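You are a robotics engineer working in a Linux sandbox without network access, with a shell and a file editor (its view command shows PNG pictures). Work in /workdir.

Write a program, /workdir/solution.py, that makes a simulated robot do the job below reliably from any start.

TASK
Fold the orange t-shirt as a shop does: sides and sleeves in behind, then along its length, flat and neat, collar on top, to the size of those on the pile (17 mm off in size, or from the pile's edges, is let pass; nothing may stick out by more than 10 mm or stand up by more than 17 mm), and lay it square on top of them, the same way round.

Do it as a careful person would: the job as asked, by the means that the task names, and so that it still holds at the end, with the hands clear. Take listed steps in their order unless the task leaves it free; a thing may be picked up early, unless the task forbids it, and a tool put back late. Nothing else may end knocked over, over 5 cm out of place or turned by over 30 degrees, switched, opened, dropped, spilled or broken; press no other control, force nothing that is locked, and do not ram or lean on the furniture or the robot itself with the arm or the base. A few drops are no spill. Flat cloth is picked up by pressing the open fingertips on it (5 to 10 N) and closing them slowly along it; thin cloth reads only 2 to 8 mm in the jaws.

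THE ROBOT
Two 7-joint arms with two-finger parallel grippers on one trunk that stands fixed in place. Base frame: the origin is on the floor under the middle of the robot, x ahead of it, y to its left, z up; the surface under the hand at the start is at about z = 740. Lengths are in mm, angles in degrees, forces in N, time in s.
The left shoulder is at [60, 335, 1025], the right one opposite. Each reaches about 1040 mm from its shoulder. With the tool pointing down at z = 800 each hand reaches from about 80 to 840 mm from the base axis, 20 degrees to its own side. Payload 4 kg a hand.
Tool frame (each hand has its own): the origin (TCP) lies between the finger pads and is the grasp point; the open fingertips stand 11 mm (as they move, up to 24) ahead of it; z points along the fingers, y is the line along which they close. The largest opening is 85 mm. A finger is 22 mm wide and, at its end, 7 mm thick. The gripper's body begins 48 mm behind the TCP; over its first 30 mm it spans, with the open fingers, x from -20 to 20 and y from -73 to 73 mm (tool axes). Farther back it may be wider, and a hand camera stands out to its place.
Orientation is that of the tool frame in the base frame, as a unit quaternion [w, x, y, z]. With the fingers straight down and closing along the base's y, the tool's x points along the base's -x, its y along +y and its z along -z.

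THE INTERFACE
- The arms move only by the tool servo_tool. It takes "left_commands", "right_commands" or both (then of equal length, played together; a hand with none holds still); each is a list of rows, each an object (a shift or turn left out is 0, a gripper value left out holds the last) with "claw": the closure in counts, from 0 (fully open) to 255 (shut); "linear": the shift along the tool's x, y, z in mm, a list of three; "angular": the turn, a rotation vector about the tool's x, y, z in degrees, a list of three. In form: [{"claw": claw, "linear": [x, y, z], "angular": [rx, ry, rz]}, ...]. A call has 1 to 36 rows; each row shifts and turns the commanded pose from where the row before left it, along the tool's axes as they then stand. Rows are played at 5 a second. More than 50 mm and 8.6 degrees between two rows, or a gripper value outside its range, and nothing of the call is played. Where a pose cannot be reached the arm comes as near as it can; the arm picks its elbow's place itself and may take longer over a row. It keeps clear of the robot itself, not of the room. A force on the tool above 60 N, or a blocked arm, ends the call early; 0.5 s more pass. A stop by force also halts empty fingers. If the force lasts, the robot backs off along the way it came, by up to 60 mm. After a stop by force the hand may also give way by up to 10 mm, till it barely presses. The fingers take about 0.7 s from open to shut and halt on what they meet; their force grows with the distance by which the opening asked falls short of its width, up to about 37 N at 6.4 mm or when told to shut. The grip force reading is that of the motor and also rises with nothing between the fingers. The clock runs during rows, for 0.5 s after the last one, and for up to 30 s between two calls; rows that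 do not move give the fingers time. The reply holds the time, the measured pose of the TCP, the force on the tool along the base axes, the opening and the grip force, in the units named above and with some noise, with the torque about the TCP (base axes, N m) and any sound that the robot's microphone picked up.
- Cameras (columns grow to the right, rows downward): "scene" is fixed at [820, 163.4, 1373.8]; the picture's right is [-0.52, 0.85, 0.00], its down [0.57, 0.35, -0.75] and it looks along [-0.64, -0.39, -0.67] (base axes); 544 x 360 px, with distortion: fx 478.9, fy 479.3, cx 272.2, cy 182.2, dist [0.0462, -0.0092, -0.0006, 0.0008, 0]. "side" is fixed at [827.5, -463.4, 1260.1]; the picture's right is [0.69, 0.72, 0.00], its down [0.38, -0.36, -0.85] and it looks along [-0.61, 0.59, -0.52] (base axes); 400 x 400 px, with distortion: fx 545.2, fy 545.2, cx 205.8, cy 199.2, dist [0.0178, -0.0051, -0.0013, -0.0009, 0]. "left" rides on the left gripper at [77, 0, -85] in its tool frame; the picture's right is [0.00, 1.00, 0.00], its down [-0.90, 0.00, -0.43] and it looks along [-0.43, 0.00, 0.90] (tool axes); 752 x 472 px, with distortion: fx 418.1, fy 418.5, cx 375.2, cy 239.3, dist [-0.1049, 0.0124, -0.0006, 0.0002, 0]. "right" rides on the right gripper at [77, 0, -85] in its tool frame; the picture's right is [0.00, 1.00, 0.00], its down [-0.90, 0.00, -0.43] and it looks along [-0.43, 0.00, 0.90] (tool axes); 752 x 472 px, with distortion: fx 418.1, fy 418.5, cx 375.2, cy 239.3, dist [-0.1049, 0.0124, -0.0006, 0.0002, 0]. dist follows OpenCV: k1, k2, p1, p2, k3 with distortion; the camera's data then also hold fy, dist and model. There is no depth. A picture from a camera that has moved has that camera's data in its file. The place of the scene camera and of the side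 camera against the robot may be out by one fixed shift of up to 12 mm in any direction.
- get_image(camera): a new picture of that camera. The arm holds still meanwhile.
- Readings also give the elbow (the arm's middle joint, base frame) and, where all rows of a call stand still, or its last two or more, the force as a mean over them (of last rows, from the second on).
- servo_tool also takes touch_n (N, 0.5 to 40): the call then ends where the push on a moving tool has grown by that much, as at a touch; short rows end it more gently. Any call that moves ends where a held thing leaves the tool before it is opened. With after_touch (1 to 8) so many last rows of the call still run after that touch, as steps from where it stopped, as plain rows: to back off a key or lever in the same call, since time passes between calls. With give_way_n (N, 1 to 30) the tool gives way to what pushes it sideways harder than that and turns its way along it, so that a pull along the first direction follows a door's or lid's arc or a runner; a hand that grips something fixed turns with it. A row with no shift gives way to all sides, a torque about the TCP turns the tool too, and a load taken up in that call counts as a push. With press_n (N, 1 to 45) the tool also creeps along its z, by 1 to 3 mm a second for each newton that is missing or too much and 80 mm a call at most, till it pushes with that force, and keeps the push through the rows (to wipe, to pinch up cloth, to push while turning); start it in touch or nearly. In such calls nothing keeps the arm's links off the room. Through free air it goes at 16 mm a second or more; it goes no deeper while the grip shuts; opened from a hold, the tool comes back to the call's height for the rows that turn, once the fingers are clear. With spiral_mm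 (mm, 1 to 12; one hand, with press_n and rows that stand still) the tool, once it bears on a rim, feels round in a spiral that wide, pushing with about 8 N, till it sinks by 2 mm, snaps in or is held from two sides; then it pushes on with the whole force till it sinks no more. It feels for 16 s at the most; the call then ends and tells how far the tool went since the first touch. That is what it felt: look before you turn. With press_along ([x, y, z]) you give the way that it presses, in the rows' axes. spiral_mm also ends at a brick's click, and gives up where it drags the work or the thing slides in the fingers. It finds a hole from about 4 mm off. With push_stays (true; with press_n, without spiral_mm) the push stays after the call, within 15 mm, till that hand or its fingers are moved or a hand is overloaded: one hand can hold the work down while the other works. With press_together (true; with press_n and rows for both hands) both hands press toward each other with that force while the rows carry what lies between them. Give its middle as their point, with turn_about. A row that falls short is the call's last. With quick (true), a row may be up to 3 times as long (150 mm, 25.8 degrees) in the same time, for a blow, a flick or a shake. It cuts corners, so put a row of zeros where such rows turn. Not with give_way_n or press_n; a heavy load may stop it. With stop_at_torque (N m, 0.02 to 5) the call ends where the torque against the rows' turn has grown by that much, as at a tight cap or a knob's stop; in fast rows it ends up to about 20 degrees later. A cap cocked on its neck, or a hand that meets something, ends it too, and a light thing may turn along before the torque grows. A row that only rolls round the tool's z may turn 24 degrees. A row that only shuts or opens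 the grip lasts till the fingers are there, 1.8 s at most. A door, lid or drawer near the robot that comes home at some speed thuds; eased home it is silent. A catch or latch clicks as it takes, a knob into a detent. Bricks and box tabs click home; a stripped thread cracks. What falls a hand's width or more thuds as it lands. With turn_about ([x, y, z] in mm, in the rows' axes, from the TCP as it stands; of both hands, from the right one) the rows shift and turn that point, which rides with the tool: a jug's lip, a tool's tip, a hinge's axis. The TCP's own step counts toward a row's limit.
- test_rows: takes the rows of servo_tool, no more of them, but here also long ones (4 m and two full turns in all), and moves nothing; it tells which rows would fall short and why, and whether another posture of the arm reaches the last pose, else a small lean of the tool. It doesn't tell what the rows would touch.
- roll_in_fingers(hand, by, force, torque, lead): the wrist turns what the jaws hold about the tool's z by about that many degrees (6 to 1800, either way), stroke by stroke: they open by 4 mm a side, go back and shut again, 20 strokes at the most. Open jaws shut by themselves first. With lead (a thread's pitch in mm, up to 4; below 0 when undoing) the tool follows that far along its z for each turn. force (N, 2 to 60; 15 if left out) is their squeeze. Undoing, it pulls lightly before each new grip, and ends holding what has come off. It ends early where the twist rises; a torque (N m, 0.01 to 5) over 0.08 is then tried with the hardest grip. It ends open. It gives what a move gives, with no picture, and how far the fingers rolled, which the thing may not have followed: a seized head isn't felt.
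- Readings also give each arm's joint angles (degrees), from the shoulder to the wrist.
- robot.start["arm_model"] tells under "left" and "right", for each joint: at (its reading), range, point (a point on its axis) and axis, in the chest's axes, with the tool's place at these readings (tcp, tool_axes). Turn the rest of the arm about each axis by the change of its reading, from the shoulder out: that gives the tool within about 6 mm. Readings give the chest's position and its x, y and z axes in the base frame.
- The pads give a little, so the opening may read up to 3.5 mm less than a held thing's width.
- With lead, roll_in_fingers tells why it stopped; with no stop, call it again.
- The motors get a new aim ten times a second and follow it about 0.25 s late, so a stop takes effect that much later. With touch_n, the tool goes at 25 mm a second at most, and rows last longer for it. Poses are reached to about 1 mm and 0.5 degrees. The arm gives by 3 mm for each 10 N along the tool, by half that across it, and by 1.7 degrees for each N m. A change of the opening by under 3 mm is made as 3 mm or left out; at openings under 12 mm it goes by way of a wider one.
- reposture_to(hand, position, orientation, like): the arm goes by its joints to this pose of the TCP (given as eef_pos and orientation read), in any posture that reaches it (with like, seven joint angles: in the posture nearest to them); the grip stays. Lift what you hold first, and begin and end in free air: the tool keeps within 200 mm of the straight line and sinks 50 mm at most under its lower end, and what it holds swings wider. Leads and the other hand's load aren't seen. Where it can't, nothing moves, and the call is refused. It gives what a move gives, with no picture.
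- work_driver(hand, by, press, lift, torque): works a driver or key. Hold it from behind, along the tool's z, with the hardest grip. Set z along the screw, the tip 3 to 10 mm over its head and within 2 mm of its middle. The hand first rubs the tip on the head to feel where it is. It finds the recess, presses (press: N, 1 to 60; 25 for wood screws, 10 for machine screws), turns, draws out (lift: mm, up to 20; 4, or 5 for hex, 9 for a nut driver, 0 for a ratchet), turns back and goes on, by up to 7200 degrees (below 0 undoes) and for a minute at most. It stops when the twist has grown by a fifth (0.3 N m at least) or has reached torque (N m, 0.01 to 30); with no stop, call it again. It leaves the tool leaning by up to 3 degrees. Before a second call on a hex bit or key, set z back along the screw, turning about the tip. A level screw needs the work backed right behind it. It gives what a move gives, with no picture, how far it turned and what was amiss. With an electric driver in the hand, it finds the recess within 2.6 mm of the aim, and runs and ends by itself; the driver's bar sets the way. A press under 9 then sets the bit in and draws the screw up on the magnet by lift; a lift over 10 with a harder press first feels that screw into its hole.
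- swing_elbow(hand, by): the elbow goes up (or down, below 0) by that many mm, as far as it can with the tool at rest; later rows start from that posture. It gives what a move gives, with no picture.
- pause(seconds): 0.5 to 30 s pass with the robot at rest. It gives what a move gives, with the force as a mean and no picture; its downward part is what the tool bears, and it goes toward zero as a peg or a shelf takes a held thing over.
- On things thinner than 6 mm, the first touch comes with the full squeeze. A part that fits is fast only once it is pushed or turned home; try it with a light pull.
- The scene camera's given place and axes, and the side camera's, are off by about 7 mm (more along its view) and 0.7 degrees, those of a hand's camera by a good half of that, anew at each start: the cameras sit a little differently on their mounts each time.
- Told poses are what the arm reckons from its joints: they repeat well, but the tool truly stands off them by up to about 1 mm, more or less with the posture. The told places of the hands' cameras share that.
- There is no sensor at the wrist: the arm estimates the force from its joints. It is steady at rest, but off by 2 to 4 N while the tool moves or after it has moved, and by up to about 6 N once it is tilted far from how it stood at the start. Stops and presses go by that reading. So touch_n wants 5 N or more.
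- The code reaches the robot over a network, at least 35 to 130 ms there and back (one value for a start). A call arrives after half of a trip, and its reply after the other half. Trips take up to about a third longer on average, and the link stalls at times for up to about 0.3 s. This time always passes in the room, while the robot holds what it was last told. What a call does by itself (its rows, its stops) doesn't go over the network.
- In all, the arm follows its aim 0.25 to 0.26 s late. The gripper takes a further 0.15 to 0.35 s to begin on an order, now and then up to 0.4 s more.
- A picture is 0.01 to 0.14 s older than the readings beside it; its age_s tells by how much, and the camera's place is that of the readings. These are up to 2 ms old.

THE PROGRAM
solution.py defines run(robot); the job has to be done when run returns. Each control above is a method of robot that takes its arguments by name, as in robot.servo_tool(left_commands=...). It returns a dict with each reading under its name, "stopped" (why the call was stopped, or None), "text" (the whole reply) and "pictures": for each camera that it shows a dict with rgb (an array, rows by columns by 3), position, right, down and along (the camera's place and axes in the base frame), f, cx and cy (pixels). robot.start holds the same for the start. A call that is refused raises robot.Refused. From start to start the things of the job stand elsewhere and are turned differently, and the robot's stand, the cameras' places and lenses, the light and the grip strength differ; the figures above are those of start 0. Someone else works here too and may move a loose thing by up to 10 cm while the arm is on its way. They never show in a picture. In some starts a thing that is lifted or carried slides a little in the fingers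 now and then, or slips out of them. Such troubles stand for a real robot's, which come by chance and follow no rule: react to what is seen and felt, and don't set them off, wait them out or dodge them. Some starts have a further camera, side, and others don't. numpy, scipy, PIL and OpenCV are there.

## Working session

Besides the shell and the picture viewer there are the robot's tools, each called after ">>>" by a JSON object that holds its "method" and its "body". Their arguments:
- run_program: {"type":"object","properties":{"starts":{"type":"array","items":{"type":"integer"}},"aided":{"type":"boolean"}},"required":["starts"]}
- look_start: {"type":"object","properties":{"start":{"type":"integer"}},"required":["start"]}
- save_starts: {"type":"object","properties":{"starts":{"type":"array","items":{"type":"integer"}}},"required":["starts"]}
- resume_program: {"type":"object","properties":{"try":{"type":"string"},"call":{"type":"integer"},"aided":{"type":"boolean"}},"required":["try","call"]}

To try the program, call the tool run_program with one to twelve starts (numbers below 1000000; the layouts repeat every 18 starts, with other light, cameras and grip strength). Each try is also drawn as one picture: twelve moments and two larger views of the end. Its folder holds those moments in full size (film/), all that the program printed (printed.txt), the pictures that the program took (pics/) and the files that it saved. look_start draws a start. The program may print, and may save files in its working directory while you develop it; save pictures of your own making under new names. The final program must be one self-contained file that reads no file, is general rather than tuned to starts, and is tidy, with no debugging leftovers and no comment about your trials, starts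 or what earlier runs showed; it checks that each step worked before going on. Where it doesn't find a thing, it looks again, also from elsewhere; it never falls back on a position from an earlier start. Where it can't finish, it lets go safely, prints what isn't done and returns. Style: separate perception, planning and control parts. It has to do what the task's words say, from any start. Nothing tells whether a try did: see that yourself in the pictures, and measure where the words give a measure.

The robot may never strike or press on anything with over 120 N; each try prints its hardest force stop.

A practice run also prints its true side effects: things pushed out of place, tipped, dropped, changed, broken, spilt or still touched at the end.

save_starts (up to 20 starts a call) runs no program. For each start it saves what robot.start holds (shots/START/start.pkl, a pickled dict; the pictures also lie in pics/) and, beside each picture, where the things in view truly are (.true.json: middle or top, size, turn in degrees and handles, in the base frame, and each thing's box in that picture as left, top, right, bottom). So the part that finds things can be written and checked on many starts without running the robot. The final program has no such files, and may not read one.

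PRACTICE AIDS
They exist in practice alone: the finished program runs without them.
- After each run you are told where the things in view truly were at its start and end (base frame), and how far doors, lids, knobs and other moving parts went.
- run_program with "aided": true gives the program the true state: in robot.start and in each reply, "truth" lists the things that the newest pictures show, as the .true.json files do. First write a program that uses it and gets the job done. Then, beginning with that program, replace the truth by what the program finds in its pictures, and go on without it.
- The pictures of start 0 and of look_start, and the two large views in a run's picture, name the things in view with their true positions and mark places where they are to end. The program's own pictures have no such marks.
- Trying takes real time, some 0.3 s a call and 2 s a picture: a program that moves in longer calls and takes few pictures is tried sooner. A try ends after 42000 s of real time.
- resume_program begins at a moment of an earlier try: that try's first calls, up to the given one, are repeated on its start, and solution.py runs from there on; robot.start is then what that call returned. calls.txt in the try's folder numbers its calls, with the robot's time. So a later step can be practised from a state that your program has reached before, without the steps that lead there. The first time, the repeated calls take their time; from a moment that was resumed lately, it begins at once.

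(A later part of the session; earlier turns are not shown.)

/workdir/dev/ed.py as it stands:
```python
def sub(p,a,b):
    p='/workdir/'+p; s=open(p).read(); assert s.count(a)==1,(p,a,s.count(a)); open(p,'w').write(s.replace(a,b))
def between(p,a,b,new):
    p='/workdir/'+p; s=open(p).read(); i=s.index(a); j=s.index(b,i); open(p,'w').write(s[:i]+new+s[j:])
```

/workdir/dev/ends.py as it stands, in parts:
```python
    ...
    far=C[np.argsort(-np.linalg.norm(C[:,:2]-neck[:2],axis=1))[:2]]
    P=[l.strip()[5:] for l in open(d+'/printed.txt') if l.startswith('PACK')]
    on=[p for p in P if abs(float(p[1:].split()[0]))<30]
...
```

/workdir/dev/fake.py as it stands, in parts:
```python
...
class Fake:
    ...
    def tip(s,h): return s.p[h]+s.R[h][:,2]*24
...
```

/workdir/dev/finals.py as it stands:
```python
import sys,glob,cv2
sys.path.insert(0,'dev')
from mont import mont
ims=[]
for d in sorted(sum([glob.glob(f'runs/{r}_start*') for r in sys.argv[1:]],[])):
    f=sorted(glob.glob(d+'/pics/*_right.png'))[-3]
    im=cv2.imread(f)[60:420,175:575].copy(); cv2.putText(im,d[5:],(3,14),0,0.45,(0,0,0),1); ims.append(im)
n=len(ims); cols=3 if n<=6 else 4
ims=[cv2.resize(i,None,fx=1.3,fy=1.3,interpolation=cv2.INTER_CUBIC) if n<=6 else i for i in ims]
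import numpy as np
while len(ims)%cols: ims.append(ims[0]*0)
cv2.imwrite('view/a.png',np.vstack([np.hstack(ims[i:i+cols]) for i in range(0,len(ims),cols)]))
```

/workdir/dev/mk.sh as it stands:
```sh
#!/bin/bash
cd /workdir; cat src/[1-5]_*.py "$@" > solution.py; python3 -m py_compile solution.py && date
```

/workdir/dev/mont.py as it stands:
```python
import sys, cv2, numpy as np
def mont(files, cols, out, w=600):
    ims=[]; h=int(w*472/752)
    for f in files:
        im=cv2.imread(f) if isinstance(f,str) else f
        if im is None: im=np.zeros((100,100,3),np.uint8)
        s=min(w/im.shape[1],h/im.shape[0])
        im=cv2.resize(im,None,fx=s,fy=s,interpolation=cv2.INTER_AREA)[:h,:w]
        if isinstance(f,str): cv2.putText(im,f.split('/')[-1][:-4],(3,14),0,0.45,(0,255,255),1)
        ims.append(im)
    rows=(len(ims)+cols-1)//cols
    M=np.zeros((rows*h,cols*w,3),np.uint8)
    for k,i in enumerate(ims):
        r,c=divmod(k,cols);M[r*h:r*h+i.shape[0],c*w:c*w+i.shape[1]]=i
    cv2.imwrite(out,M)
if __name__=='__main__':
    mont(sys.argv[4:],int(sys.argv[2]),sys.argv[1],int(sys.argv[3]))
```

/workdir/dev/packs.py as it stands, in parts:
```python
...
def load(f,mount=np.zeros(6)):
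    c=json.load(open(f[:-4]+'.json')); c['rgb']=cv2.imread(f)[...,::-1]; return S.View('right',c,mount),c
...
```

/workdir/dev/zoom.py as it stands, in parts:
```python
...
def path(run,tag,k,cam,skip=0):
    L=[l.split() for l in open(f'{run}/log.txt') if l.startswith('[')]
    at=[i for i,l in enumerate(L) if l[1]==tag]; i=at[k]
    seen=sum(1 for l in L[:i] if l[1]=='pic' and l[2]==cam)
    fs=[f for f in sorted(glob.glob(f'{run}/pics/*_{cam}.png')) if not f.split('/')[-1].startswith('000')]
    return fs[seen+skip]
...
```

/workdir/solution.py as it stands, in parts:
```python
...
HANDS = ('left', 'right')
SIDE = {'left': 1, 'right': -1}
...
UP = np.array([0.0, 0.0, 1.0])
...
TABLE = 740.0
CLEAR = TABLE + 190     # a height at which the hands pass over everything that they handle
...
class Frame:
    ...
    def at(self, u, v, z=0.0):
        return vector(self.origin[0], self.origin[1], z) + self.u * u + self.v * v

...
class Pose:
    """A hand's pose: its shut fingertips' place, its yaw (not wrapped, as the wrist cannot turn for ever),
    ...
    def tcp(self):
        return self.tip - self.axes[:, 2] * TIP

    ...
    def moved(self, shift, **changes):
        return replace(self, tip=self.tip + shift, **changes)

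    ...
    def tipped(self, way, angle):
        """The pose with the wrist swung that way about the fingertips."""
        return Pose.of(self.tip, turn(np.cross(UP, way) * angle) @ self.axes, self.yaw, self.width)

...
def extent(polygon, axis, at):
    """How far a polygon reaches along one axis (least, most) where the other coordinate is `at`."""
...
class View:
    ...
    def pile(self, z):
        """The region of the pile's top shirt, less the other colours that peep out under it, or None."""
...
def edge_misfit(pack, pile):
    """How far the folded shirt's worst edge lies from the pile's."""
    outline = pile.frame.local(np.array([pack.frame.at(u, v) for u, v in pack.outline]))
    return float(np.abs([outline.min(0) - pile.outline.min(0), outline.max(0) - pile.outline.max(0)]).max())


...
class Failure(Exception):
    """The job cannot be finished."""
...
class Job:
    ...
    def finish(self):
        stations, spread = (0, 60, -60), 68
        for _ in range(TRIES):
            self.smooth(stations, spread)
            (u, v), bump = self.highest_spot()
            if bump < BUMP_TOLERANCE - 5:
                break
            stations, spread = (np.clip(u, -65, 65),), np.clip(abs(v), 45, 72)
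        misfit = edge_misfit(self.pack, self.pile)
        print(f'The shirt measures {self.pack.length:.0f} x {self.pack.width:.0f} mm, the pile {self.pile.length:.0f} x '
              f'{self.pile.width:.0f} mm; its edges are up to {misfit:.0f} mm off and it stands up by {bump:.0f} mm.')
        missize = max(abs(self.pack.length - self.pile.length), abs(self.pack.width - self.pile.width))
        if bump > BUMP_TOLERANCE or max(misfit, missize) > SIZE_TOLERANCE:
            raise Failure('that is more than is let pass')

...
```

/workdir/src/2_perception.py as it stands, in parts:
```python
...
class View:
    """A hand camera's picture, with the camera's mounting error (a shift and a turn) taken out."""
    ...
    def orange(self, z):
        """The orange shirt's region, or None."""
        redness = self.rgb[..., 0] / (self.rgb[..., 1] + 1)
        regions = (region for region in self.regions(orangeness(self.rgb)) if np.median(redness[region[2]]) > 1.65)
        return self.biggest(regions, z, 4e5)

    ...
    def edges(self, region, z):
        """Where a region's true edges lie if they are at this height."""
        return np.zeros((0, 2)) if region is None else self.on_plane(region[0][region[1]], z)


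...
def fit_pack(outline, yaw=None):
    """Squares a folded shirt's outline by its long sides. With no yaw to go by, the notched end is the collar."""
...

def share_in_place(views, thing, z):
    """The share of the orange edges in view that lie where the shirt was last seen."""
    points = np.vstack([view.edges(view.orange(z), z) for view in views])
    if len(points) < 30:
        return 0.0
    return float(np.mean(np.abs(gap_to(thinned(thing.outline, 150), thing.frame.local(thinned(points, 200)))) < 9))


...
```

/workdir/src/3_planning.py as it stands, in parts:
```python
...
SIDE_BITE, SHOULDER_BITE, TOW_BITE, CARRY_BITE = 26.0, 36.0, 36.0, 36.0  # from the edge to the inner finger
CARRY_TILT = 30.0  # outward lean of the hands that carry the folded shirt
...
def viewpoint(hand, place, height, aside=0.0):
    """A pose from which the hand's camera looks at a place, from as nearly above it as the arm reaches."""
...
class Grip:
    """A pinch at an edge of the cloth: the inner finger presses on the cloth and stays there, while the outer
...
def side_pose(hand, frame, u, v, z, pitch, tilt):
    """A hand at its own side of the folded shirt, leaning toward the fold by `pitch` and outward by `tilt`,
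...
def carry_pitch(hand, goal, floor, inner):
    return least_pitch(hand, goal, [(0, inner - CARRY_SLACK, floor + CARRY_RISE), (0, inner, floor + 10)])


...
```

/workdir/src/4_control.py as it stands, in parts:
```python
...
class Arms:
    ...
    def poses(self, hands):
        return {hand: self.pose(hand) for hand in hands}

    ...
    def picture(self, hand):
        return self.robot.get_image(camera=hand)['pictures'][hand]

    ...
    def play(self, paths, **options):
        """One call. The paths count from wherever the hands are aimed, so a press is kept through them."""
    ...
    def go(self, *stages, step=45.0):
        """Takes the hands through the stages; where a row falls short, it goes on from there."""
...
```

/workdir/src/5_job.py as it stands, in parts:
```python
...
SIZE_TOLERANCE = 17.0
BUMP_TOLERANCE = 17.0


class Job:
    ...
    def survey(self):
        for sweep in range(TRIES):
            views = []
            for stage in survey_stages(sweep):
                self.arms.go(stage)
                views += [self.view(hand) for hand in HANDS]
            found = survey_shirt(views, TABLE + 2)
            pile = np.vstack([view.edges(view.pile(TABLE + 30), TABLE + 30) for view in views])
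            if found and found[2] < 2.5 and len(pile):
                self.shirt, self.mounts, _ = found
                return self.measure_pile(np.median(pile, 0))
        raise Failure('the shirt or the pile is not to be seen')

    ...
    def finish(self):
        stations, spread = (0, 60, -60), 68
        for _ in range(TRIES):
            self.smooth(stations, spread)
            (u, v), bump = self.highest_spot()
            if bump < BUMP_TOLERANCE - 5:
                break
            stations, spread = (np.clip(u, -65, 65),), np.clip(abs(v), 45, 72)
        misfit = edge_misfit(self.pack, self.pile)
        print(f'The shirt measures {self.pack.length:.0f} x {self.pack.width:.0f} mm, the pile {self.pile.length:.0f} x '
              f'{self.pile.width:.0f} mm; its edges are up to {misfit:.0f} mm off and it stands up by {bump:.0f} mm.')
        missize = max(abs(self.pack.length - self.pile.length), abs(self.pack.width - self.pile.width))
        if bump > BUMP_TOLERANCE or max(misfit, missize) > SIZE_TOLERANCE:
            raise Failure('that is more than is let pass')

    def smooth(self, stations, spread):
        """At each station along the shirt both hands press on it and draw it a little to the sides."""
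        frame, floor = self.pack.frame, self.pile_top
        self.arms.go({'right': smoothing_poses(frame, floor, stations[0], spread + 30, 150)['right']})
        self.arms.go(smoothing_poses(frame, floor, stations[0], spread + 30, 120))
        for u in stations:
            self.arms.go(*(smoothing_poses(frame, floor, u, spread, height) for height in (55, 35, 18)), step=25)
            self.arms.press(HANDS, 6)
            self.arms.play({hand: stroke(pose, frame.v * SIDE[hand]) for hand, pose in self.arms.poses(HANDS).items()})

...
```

View /workdir/view/a.png

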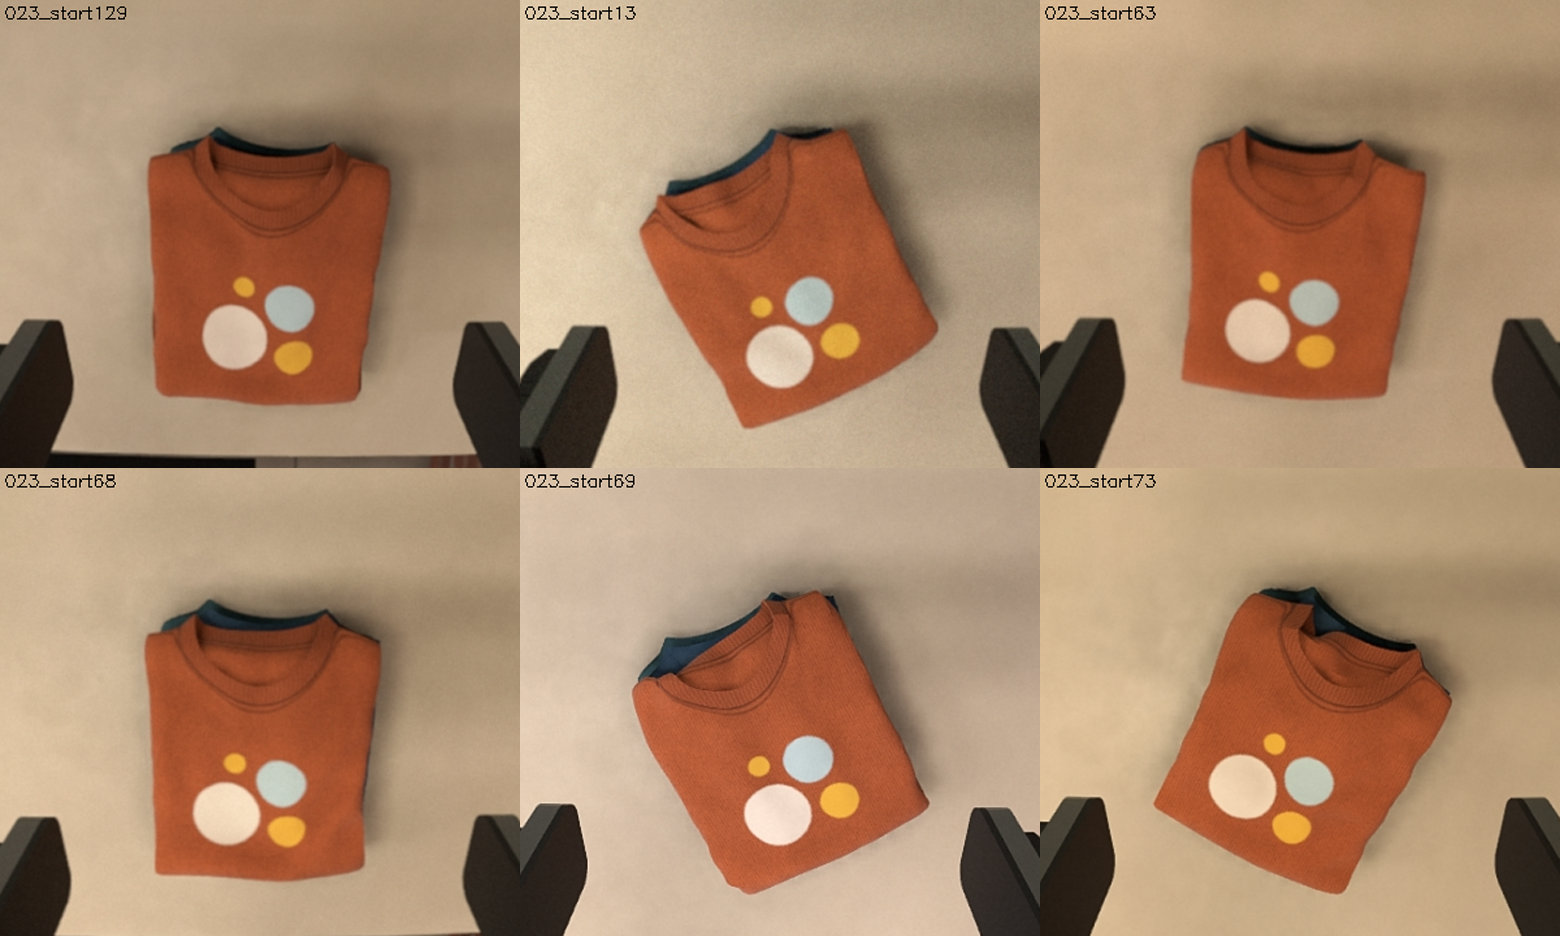

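```bash
cd /workdir && grep -h -c Setback runs/01[4-8]*/printed.txt runs/023*/printed.txt | tr '\n' ' '; grep -H Setback runs/01[4-7]*/printed.txt | cut -c1-150; python3 - <<'E'
import sys; sys.path.insert(0,'dev')
from ed import *
sub('src/2_perception.py','''def share_in_place(''','''def sticking_out(pack):
    """How far anything sticks out of the folded shirt's sides or its fold."""
    size, worst = (pack.length, pack.width), 0.0
    for axis, side in ((1, 1), (1, -1), (0, -1)):
        edge = [side * extent(pack.outline, axis, at * size[1 - axis])[side > 0] for at in np.linspace(-0.3, 0.3, 13)]
        worst = max(worst, size[axis] / 2 - np.median(edge))
    return float(worst)


def share_in_place(''')
E
dev/mk.sh; cat > dev/stick.py <<'E'
import sys,glob,json,cv2,numpy as np
sys.path.insert(0,'.')
from solution import *
YAW=[-30,-27,26,-5,-12,1,0,-5,-1,-4,29,-6,-27,29,-3,25,-22,-20]
for d in sorted(sum([glob.glob(f'runs/{r}_start*') for r in sys.argv[1:]],[])):
    if 'measures' not in open(d+'/printed.txt').read(): continue
    f=sorted(glob.glob(d+'/pics/*_right.png'))[-3]
    p=json.load(open(f[:-4]+'.json')); p['rgb']=cv2.imread(f)[...,::-1]
    v=View('right',p,np.zeros(6)); pk=fit_pack(v.edges(v.orange(793),793),YAW[int(d.split('start')[1])%18])
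    print(d[5:],'%.0f x %.0f stick %.1f'%(pk.length,pk.width,sticking_out(pk)))
E
python3 dev/stick.py 014 015 016 017 018 023
```

```text
0 0 0 1 0 0 0 0 0 0 0 0 0 0 0 0 0 0 0 0 0 1 0 0 0 0 2 0 1 1 0 0 0 0 0 0 runs/014_start68/printed.txt:Setback: the cloth slipped out of a hand.
runs/017_start73/printed.txt:Setback: the cloth slipped out of a hand.
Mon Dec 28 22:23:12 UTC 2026
014_start55 225 x 188 stick 6.8
014_start57 224 x 190 stick 4.5
014_start65 226 x 193 stick 2.2
014_start68 237 x 196 stick 5.3
014_start70 230 x 191 stick 3.3
014_start72 217 x 182 stick 4.9
015_start56 231 x 187 stick 6.1
015_start58 228 x 186 stick 6.0
015_start59 236 x 187 stick 4.7
015_start61 218 x 181 stick 4.4
015_start66 221 x 185 stick 2.0
015_start71 220 x 182 stick 1.7
016_start65 226 x 191 stick 3.1
016_start66 230 x 186 stick 3.5
016_start67 219 x 179 stick 2.1
016_start71 228 x 181 stick 3.3
016_start73 225 x 188 stick 5.3
016_start90 214 x 185 stick 4.5
017_start108 225 x 179 stick 4.9
017_start65 229 x 186 stick 2.9
017_start73 230 x 186 stick 3.0
017_start88 220 x 172 stick 2.8
018_start126 222 x 193 stick 5.1
018_start60 229 x 187 stick 2.1
018_start63 226 x 183 stick 2.8
018_start64 231 x 187 stick 2.5
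018_start69 213 x 199 stick 3.7
018_start84 226 x 182 stick 2.6
023_start129 223 x 193 stick 6.6
023_start13 218 x 190 stick 2.6
023_start63 222 x 185 stick 5.1
023_start68 228 x 188 stick 4.7
023_start69 221 x 187 stick 2.1
023_start73 223 x 189 stick 5.7
```

```bash
cd /workdir && python3 - <<'E'
import sys; sys.path.insert(0,'dev')
from ed import *
between('src/5_job.py',"        misfit = edge_misfit(self.pack, self.pile)","    def smooth(self",'''        pack, pile = self.pack, self.pile
        misfit, sticks_out = edge_misfit(pack, pile), sticking_out(pack)
        missize = max(abs(pack.length - pile.length), abs(pack.width - pile.width))
        print(f'The shirt measures {pack.length:.0f} x {pack.width:.0f} mm, the pile {pile.length:.0f} x {pile.width:.0f} mm. '
              f'It is {misfit:.0f} mm off the edges, sticks out by {sticks_out:.0f} mm and stands up by {bump:.0f} mm.')
        if max(misfit, missize) > SIZE_TOLERANCE or sticks_out > STICK_OUT_TOLERANCE or bump > BUMP_TOLERANCE:
            raise Failure('that is more than is let pass')

''')
sub('src/5_job.py',"BUMP_TOLERANCE = 17.0\n","STICK_OUT_TOLERANCE = 10.0\nBUMP_TOLERANCE = 17.0\n")
E
dev/mk.sh; awk 'length>125{print FILENAME":"FNR": "length": "$0}' src/*.py; python3 -m pyflakes solution.py 2>&1 | head
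```

```text
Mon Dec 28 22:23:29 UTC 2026
src/2_perception.py:77: 128:         self.lens = np.array([[picture['f'], 0, picture['cx']], [0, picture.get('fy', picture['f']), picture['cy']], [0, 0, 1]])
src/2_perception.py:153: 128:     fits = [least_squares(misses, start, loss='soft_l1', f_scale=3.0, x_scale=[1, 1, 0.3], max_nfev=40) for start in starts[:3]]
src/3_planning.py:181: 126:         grip = Grip(Pose(place, frame.yaw + 270 * side, frame.v * side * 6).tipped(frame.u, 3.5), frame.u, SHOULDER_BITE + 20)
src/3_planning.py:194: 128:     return {hand: arc(hand, pose, -shirt.midline.u * travel, 0.4 * travel, TABLE + 24, 20, 0.8) for hand, pose in poses.items()}
src/3_planning.py:255: 132:     left, right = (side_pose(hand, pile.frame, 0, side * inner, floor + 12, carry_pitch(hand, pile.frame, floor, inner), CARRY_TILT)
src/3_planning.py:300: 143:         steps = [(TAUT[hand], 12, 14)] * 3 + [(10, 13, 18), (18, 14, 23), (28, 15, 23), (38, 15, 23), (50, 16, 23), (62, 30, 40), (62, 70, 40)]
src/4_control.py:133: 126:         self.go({hand: in_reach(hand, pose.at_height(z)) for hand, pose in self.poses(HANDS).items() if pose.tip[2] < z - 10})
src/4_control.py:143: 130:                 if self.call(self.robot.reposture_to, hand=hand, position=pose.tcp.tolist(), orientation=[w, x, y, z], like=like):
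src/4_control.py:148: 128:         self.go({hand: in_reach(hand, grip.hovering(0).moved(vector(0, 40 * SIDE[hand], 150))) for hand, grip in grips.items()},
src/4_control.py:173: 127:             self.follow({hand: [pose.moved(UP * up) for up in (0, 2, 4, 6, 8, 8)] for hand, pose in self.poses(hands).items()})
src/5_job.py:248: 127:         print(f'The shirt measures {pack.length:.0f} x {pack.width:.0f} mm, the pile {pile.length:.0f} x {pile.width:.0f} mm. '
src/5_job.py:268: 131:             self.arms.go({'right': viewpoint('right', self.pack.frame.at(0, 0, self.pile_top + 18), 230 if aside else 300, aside)})
src/5_job.py:293: 135:         self.arms.play({hand: [pose] + [pose.moved(UP * up * (pose.tip[2] < CLEAR), width=45) for up in (2, 4, 6, 8, 25, 60, 100, 140)]
python3.13: No module named pyflakes
```

```bash
cd /workdir && python3 - <<'E'
import sys; sys.path.insert(0,'dev')
from ed import *
P,L,C,J='src/2_perception.py','src/3_planning.py','src/4_control.py','src/5_job.py'
sub(P,"""        self.lens = np.array([[picture['f'], 0, picture['cx']], [0, picture.get('fy', picture['f']), picture['cy']], [0, 0, 1]])
""","""        self.lens = np.array([[picture['f'], 0, picture['cx']],
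                              [0, picture.get('fy', picture['f']), picture['cy']], [0, 0, 1]])
""")
sub(P,"""x_scale=[1, 1, 0.3], max_nfev=40) for start in starts[:3]]""","""x_scale=[1, 1, 0.3], max_nfev=40)
            for start in starts[:3]]""")
sub(L,"""        grip = Grip(Pose(place, frame.yaw + 270 * side, frame.v * side * 6).tipped(frame.u, 3.5), frame.u, SHOULDER_BITE + 20)
""","""        spot = Pose(place, frame.yaw + 270 * side, frame.v * side * 6).tipped(frame.u, 3.5)
        grip = Grip(spot, frame.u, SHOULDER_BITE + 20)
""")
sub(L,"""0.4 * travel, TABLE + 24, 20, 0.8) for hand, pose in poses.items()}""","""0.4 * travel, TABLE + 24, 20, 0.8)
            for hand, pose in poses.items()}""")
sub(L,"""    left, right = (side_pose(hand, pile.frame, 0, side * inner, floor + 12, carry_pitch(hand, pile.frame, floor, inner), CARRY_TILT)
""","""    pitches = {hand: carry_pitch(hand, pile.frame, floor, inner) for hand in HANDS}
    left, right = (side_pose(hand, pile.frame, 0, side * inner, floor + 12, pitches[hand], CARRY_TILT)
""")
sub(L,"""(28, 15, 23), (38, 15, 23), (50, 16, 23), (62, 30, 40), (62, 70, 40)]""","""(28, 15, 23), (38, 15, 23),
                                              (50, 16, 23), (62, 30, 40), (62, 70, 40)]""")
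sub(C,"""for hand, pose in self.poses(HANDS).items() if pose.tip[2] < z - 10})""","""for hand, pose in self.poses(HANDS).items()
                 if pose.tip[2] < z - 10})""")
sub(C,"""position=pose.tcp.tolist(), orientation=[w, x, y, z], like=like):""","""position=pose.tcp.tolist(),
                             orientation=[w, x, y, z], like=like):""")
sub(C,"""40 * SIDE[hand], 150))) for hand, grip in grips.items()},""","""40 * SIDE[hand], 150)))
                 for hand, grip in grips.items()},""")
sub(C,"""(0, 2, 4, 6, 8, 8)] for hand, pose in self.poses(hands).items()})""","""(0, 2, 4, 6, 8, 8)]
                         for hand, pose in self.poses(hands).items()})""")
sub(J,"""        print(f'The shirt measures {pack.length:.0f} x {pack.width:.0f} mm, the pile {pile.length:.0f} x {pile.width:.0f} mm. '
              f'It is {misfit:.0f} mm off the edges, sticks out by {sticks_out:.0f} mm and stands up by {bump:.0f} mm.')
""","""        print(f'The shirt measures {pack.length:.0f} x {pack.width:.0f} mm, '
              f'the pile {pile.length:.0f} x {pile.width:.0f} mm. It is {misfit:.0f} mm off the edges, '
              f'sticks out by {sticks_out:.0f} mm and stands up by {bump:.0f} mm.')
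""")
sub(J,"""        views = []
        for aside in (0, -70, 70):
            self.arms.go({'right': viewpoint('right', self.pack.frame.at(0, 0, self.pile_top + 18), 230 if aside else 300, aside)})
""","""        middle, views = self.pack.frame.at(0, 0, self.pile_top + 18), []
        for height, aside in ((300, 0), (230, -70), (230, 70)):
            self.arms.go({'right': viewpoint('right', middle, height, aside)})
""")
sub(J,"""        self.arms.play({hand: [pose] + [pose.moved(UP * up * (pose.tip[2] < CLEAR), width=45) for up in (2, 4, 6, 8, 25, 60, 100, 140)]
""","""        rises = (2, 4, 6, 8, 25, 60, 100, 140)
        self.arms.play({hand: [pose] + [pose.moved(UP * up * (pose.tip[2] < CLEAR), width=45) for up in rises]
""")
E
dev/mk.sh dev/tail.py; python3 dev/fake.py 11 0 | tail -4; dev/mk.sh; awk 'length>125' solution.py | wc -l; wc -l solution.py; grep -n -i -E "open\(|truth|start [0-9]|trial|debug|TODO" solution.py; python3 - <<'E'
import ast,re
s=open('/workdir/solution.py').read(); t=ast.parse(s)
names=[n.name for n in ast.walk(t) if isinstance(n,(ast.FunctionDef,ast.ClassDef))]+[x.id for n in t.body if isinstance(n,ast.Assign) for tt in n.targets for x in ast.walk(tt) if isinstance(x,ast.Name)]
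print([n for n in names if len(re.findall(r'\b'+n+r'\b',s))<2])
E
```

```text
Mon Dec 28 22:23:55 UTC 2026
The shirt measures 248 x 195 mm, the pile 221 x 182 mm. It is 20 mm off the edges, sticks out by 4 mm and stands up by 48 mm.
Stopped: that is more than is let pass. Not done: making it flat and square.
i1.00 i1.00 i1.00 i1.00 i0.91 l0.00 l0.00 a0.00 i1.00 i1.00 i1.00 i1.00 i0.96 l0.00 l0.00 a0.00
FAKE end: on pile frame [-129.5  -93.3] [118.2 100.9] t=253 calls=177
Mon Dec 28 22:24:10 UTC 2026
0
1302 solution.py
['run']
```

>>> {"method": "run_program", "body": {"starts": [1008,2017,3026,4035,5044,6053,7062,8071,9080,10089,11098,12107]}}

```text
start 1008: the program ran to its end; ended at 266 s after 132 calls; force stops 0; side effects: none; picture: runs/024_start1008/film.png
truly, at the start (base frame, mm): orange t-shirt middle [488.0, -122.0, 742.0], its own corners (two of the hem, then the upper outer ends) [[292.0, -329.0, 742.0], [229.0, -2.0, 742.0], [553.0, 148.0, 743.0], [648.0, -348.0, 743.0]], the middle of its top edge [687.0, -83.0, 742.0], 100% lying open; folded blue t-shirt middle [442.0, -524.0, 771.0], turned -120.0 degrees; folded teal t-shirt middle [450.0, -521.0, 750.0], turned -123.0 degrees; glazed planter middle [835.0, 390.0, 825.0], turned -90.0 degrees
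truly, at the end (base frame, mm): orange t-shirt middle [436.0, -518.0, 796.0], its own corners (two of the hem, then the upper outer ends) [[519.0, -542.0, 791.0], [501.0, -581.0, 797.0], [483.0, -490.0, 809.0], [479.0, -495.0, 798.0]], the middle of its top edge [524.0, -572.0, 783.0], 26% lying open; folded blue t-shirt middle [442.0, -524.0, 771.0], turned -120.0 degrees; folded teal t-shirt middle [450.0, -521.0, 750.0], turned -123.0 degrees; glazed planter middle [835.0, 390.0, 825.0], turned -90.0 degrees
The shirt measures 223 x 183 mm, the pile 221 x 180 mm. It is 3 mm off the edges, sticks out by 3 mm and stands up by 11 mm.
The folded shirt lies on the pile.

start 2017: the program ran to its end; ended at 247 s after 126 calls; force stops 0; side effects: none; picture: runs/024_start2017/film.png
truly, at the start (base frame, mm): orange t-shirt middle [452.0, 63.0, 742.0], its own corners (two of the hem, then the upper outer ends) [[229.0, -115.0, 742.0], [212.0, 218.0, 742.0], [554.0, 321.0, 743.0], [580.0, -183.0, 743.0]], the middle of its top edge [655.0, 74.0, 742.0], 100% lying open; folded blue t-shirt middle [451.0, -435.0, 771.0], turned -117.0 degrees; folded teal t-shirt middle [460.0, -431.0, 750.0], turned -119.0 degrees
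truly, at the end (base frame, mm): orange t-shirt middle [442.0, -427.0, 795.0], its own corners (two of the hem, then the upper outer ends) [[508.0, -451.0, 790.0], [506.0, -494.0, 794.0], [478.0, -453.0, 787.0], [466.0, -495.0, 801.0]], the middle of its top edge [536.0, -482.0, 783.0], 26% lying open; folded blue t-shirt middle [452.0, -434.0, 771.0], turned -117.0 degrees; folded teal t-shirt middle [460.0, -431.0, 750.0], turned -119.0 degrees
The shirt measures 231 x 193 mm, the pile 224 x 182 mm. It is 6 mm off the edges, sticks out by 7 mm and stands up by 6 mm.
The folded shirt lies on the pile.

start 3026: the program ran to its end; ended at 251 s after 130 calls; force stops 0; side effects: none; picture: runs/024_start3026/film.png
truly, at the start (base frame, mm): orange t-shirt middle [502.0, 16.0, 742.0], its own corners (two of the hem, then the upper outer ends) [[252.0, -121.0, 742.0], [292.0, 209.0, 742.0], [646.0, 253.0, 743.0], [586.0, -248.0, 743.0]], the middle of its top edge [703.0, -8.0, 742.0], 100% lying open; folded blue t-shirt middle [385.0, -451.0, 771.0], turned -64.0 degrees; folded teal t-shirt middle [392.0, -446.0, 750.0], turned -67.0 degrees
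truly, at the end (base frame, mm): orange t-shirt middle [376.0, -457.0, 794.0], its own corners (two of the hem, then the upper outer ends) [[434.0, -406.0, 791.0], [452.0, -442.0, 791.0], [383.0, -402.0, 790.0], [430.0, -488.0, 795.0]], the middle of its top edge [476.0, -411.0, 783.0], 26% lying open; folded blue t-shirt middle [385.0, -451.0, 771.0], turned -64.0 degrees; folded teal t-shirt middle [392.0, -446.0, 750.0], turned -67.0 degrees
The shirt measures 223 x 186 mm, the pile 221 x 181 mm. It is 6 mm off the edges, sticks out by 3 mm and stands up by 9 mm.
The folded shirt lies on the pile.

start 4035: the program ran to its end; ended at 246 s after 127 calls; force stops 0; side effects: none; picture: runs/024_start4035/film.png
truly, at the start (base frame, mm): orange t-shirt middle [530.0, 60.0, 742.0], its own corners (two of the hem, then the upper outer ends) [[379.0, -182.0, 742.0], [252.0, 126.0, 742.0], [540.0, 337.0, 743.0], [732.0, -130.0, 743.0]], the middle of its top edge [717.0, 137.0, 742.0], 100% lying open; folded blue t-shirt middle [403.0, -472.0, 771.0], turned -95.0 degrees; folded teal t-shirt middle [413.0, -474.0, 750.0], turned -98.0 degrees
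truly, at the end (base frame, mm): orange t-shirt middle [391.0, -473.0, 794.0], its own corners (two of the hem, then the upper outer ends) [[475.0, -460.0, 792.0], [475.0, -493.0, 795.0], [425.0, -424.0, 795.0], [427.0, -525.0, 800.0]], the middle of its top edge [499.0, -483.0, 784.0], 26% lying open; folded blue t-shirt middle [403.0, -472.0, 771.0], turned -95.0 degrees; folded teal t-shirt middle [413.0, -474.0, 750.0], turned -98.0 degrees; glazed planter middle [835.0, 490.0, 825.0], turned -90.0 degrees
The shirt measures 223 x 183 mm, the pile 221 x 180 mm. It is 6 mm off the edges, sticks out by 2 mm and stands up by 6 mm.
The folded shirt lies on the pile.

start 5044: the program ran to its end; ended at 257 s after 127 calls; force stops 0; side effects: none; picture: runs/024_start5044/film.png
truly, at the start (base frame, mm): orange t-shirt middle [484.0, -41.0, 742.0], its own corners (two of the hem, then the upper outer ends) [[276.0, -236.0, 742.0], [233.0, 95.0, 742.0], [566.0, 224.0, 743.0], [630.0, -277.0, 743.0]], the middle of its top edge [685.0, -15.0, 742.0], 100% lying open; folded blue t-shirt middle [408.0, -445.0, 771.0], turned -102.0 degrees; folded teal t-shirt middle [417.0, -446.0, 750.0], turned -105.0 degrees
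truly, at the end (base frame, mm): orange t-shirt middle [397.0, -442.0, 794.0], its own corners (two of the hem, then the upper outer ends) [[488.0, -441.0, 792.0], [475.0, -471.0, 792.0], [438.0, -400.0, 799.0], [435.0, -396.0, 793.0]], the middle of its top edge [500.0, -467.0, 783.0], 25% lying open; folded blue t-shirt middle [408.0, -444.0, 771.0], turned -102.0 degrees; folded teal t-shirt middle [417.0, -446.0, 750.0], turned -105.0 degrees
The shirt measures 224 x 182 mm, the pile 220 x 179 mm. It is 6 mm off the edges, sticks out by 3 mm and stands up by 6 mm.
The folded shirt lies on the pile.

start 6053: the program ran to its end; ended at 252 s after 130 calls; force stops 0; side effects: none; picture: runs/024_start6053/film.png
truly, at the start (base frame, mm): orange t-shirt middle [506.0, 164.0, 742.0], its own corners (two of the hem, then the upper outer ends) [[248.0, 43.0, 742.0], [309.0, 370.0, 742.0], [664.0, 391.0, 742.0], [572.0, -105.0, 743.0]], the middle of its top edge [705.0, 127.0, 742.0], 100% lying open; folded blue t-shirt middle [484.0, -319.0, 771.0], turned -89.0 degrees; folded teal t-shirt middle [494.0, -316.0, 750.0], turned -92.0 degrees; glazed planter middle [835.0, 590.0, 825.0], turned -90.0 degrees
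truly, at the end (base frame, mm): orange t-shirt middle [472.0, -320.0, 795.0], its own corners (two of the hem, then the upper outer ends) [[559.0, -297.0, 791.0], [558.0, -336.0, 793.0], [521.0, -322.0, 787.0], [499.0, -372.0, 803.0]], the middle of its top edge [580.0, -315.0, 783.0], 26% lying open; folded blue t-shirt middle [484.0, -319.0, 771.0], turned -89.0 degrees; folded teal t-shirt middle [494.0, -316.0, 750.0], turned -92.0 degrees
The shirt measures 226 x 187 mm, the pile 222 x 182 mm. It is 5 mm off the edges, sticks out by 3 mm and stands up by 5 mm.
The folded shirt lies on the pile.

start 7062: the program ran to its end; ended at 248 s after 127 calls; force stops 0; side effects: none; picture: runs/024_start7062/film.png
truly, at the start (base frame, mm): orange t-shirt middle [526.0, 97.0, 742.0], its own corners (two of the hem, then the upper outer ends) [[315.0, -95.0, 742.0], [277.0, 236.0, 742.0], [611.0, 361.0, 743.0], [669.0, -141.0, 743.0]], the middle of its top edge [728.0, 120.0, 742.0], 100% lying open; folded blue t-shirt middle [435.0, -431.0, 771.0], turned -90.0 degrees; folded teal t-shirt middle [445.0, -428.0, 750.0], turned -93.0 degrees; glazed planter middle [885.0, 540.0, 825.0], turned -90.0 degrees
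truly, at the end (base frame, mm): orange t-shirt middle [422.0, -430.0, 794.0], its own corners (two of the hem, then the upper outer ends) [[510.0, -408.0, 796.0], [502.0, -458.0, 790.0], [454.0, -388.0, 793.0], [455.0, -481.0, 795.0]], the middle of its top edge [534.0, -420.0, 783.0], 26% lying open; folded blue t-shirt middle [435.0, -431.0, 771.0], turned -90.0 degrees; folded teal t-shirt middle [445.0, -428.0, 750.0], turned -93.0 degrees
The shirt measures 232 x 194 mm, the pile 221 x 181 mm. It is 7 mm off the edges, sticks out by 3 mm and stands up by 8 mm.
The folded shirt lies on the pile.

start 8071: the program ran to its end; ended at 245 s after 127 calls; force stops 0; side effects: none; picture: runs/024_start8071/film.png
truly, at the start (base frame, mm): orange t-shirt middle [506.0, 168.0, 742.0], its own corners (two of the hem, then the upper outer ends) [[246.0, 50.0, 742.0], [311.0, 377.0, 742.0], [668.0, 393.0, 743.0], [569.0, -102.0, 743.0]], the middle of its top edge [705.0, 128.0, 742.0], 100% lying open; folded blue t-shirt middle [357.0, -230.0, 771.0], turned -95.0 degrees; folded teal t-shirt middle [367.0, -232.0, 750.0], turned -97.0 degrees; glazed planter middle [835.0, 590.0, 825.0], turned -90.0 degrees
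truly, at the end (base frame, mm): orange t-shirt middle [346.0, -230.0, 795.0], its own corners (two of the hem, then the upper outer ends) [[432.0, -212.0, 797.0], [426.0, -255.0, 794.0], [381.0, -264.0, 790.0], [375.0, -281.0, 801.0]], the middle of its top edge [455.0, -238.0, 783.0], 26% lying open; folded blue t-shirt middle [357.0, -230.0, 771.0], turned -95.0 degrees; folded teal t-shirt middle [367.0, -232.0, 750.0], turned -97.0 degrees
The shirt measures 227 x 186 mm, the pile 223 x 181 mm. It is 4 mm off the edges, sticks out by 4 mm and stands up by 8 mm.
The folded shirt lies on the pile.

start 9080: the program ran to its end; ended at 273 s after 145 calls; force stops 0; side effects: none; picture: runs/024_start9080/film.png
truly, at the start (base frame, mm): orange t-shirt middle [515.0, 81.0, 742.0], its own corners (two of the hem, then the upper outer ends) [[281.0, -81.0, 742.0], [286.0, 251.0, 742.0], [634.0, 331.0, 743.0], [626.0, -173.0, 743.0]], the middle of its top edge [718.0, 78.0, 742.0], 100% lying open; folded blue t-shirt middle [425.0, -359.0, 771.0], turned -91.0 degrees; folded teal t-shirt middle [435.0, -357.0, 750.0], turned -94.0 degrees
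truly, at the end (base frame, mm): orange t-shirt middle [416.0, -359.0, 794.0], its own corners (two of the hem, then the upper outer ends) [[508.0, -341.0, 795.0], [507.0, -381.0, 793.0], [466.0, -366.0, 787.0], [444.0, -412.0, 804.0]], the middle of its top edge [520.0, -357.0, 789.0], 25% lying open; folded blue t-shirt middle [425.0, -359.0, 771.0], turned -91.0 degrees; folded teal t-shirt middle [435.0, -357.0, 750.0], turned -94.0 degrees
The shirt measures 223 x 185 mm, the pile 220 x 179 mm. It is 6 mm off the edges, sticks out by 6 mm and stands up by 10 mm.
The folded shirt lies on the pile.

start 10089: the program ran to its end; ended at 250 s after 126 calls; force stops 0; side effects: none; picture: runs/024_start10089/film.png
truly, at the start (base frame, mm): orange t-shirt middle [509.0, 61.0, 742.0], its own corners (two of the hem, then the upper outer ends) [[329.0, -160.0, 742.0], [242.0, 161.0, 742.0], [553.0, 334.0, 743.0], [686.0, -153.0, 743.0]], the middle of its top edge [705.0, 114.0, 742.0], 100% lying open; folded blue t-shirt middle [493.0, -341.0, 771.0], turned -94.0 degrees; folded teal t-shirt middle [503.0, -341.0, 750.0], turned -96.0 degrees
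truly, at the end (base frame, mm): orange t-shirt middle [482.0, -340.0, 793.0], its own corners (two of the hem, then the upper outer ends) [[561.0, -314.0, 791.0], [562.0, -361.0, 791.0], [520.0, -286.0, 793.0], [515.0, -392.0, 795.0]], the middle of its top edge [592.0, -349.0, 783.0], 26% lying open; folded blue t-shirt middle [493.0, -340.0, 771.0], turned -94.0 degrees; folded teal t-shirt middle [503.0, -341.0, 750.0], turned -96.0 degrees
The shirt measures 229 x 192 mm, the pile 222 x 181 mm. It is 7 mm off the edges, sticks out by 6 mm and stands up by 6 mm.
The folded shirt lies on the pile.

start 11098: the program ran to its end; ended at 260 s after 128 calls; force stops 0; side effects: none; picture: runs/024_start11098/film.png
truly, at the start (base frame, mm): orange t-shirt middle [548.0, 72.0, 742.0], its own corners (two of the hem, then the upper outer ends) [[323.0, -103.0, 742.0], [310.0, 230.0, 742.0], [653.0, 329.0, 743.0], [673.0, -176.0, 743.0]], the middle of its top edge [751.0, 80.0, 742.0], 100% lying open; folded blue t-shirt middle [570.0, -417.0, 771.0], turned -61.0 degrees; folded teal t-shirt middle [576.0, -412.0, 750.0], turned -64.0 degrees
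truly, at the end (base frame, mm): orange t-shirt middle [559.0, -423.0, 794.0], its own corners (two of the hem, then the upper outer ends) [[618.0, -365.0, 791.0], [637.0, -399.0, 792.0], [569.0, -366.0, 791.0], [614.0, -446.0, 796.0]], the middle of its top edge [654.0, -370.0, 783.0], 27% lying open; folded blue t-shirt middle [570.0, -416.0, 771.0], turned -61.0 degrees; folded teal t-shirt middle [576.0, -412.0, 750.0], turned -64.0 degrees
The shirt measures 230 x 190 mm, the pile 223 x 183 mm. It is 6 mm off the edges, sticks out by 4 mm and stands up by 8 mm.
The folded shirt lies on the pile.

start 12107: the program ran to its end; ended at 249 s after 128 calls; force stops 0; side effects: none; picture: runs/024_start12107/film.png
truly, at the start (base frame, mm): orange t-shirt middle [528.0, 53.0, 742.0], its own corners (two of the hem, then the upper outer ends) [[297.0, -114.0, 742.0], [296.0, 219.0, 742.0], [641.0, 306.0, 743.0], [644.0, -199.0, 743.0]], the middle of its top edge [731.0, 54.0, 742.0], 100% lying open; folded blue t-shirt middle [503.0, -468.0, 771.0], turned -96.0 degrees; folded teal t-shirt middle [513.0, -470.0, 750.0], turned -99.0 degrees
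truly, at the end (base frame, mm): orange t-shirt middle [487.0, -467.0, 794.0], its own corners (two of the hem, then the upper outer ends) [[570.0, -451.0, 792.0], [565.0, -494.0, 791.0], [531.0, -472.0, 786.0], [514.0, -522.0, 797.0]], the middle of its top edge [598.0, -469.0, 783.0], 26% lying open; folded blue t-shirt middle [503.0, -467.0, 771.0], turned -96.0 degrees; folded teal t-shirt middle [513.0, -470.0, 750.0], turned -99.0 degrees
The shirt measures 230 x 187 mm, the pile 223 x 182 mm. It is 8 mm off the edges, sticks out by 2 mm and stands up by 7 mm.
The folded shirt lies on the pile.
```

```bash
cd /workdir; cp solution.py dev/solution_024.py; python3 dev/finals.py 024; ls runs/024_start1008/film; python3 - <<'E'
import sys,glob,cv2,numpy as np
sys.path.insert(0,'dev')
from mont import mont
ims=[]
for d in sorted(glob.glob('runs/024_start*')):
    im=cv2.imread(d+'/film.png')[600:,:640].copy(); cv2.putText(im,d[5:],(25,16),0,0.6,(255,255,255),2); ims.append(im)
mont(ims,4,'view/b.png',480)
E
```

```text
00_0s.png
01_19s.png
02_37s.png
03_49s.png
04_72s.png
05_93s.png
06_112s.png
07_144s.png
08_174s.png
09_195s.png
10_230s.png
11_266s.png
```

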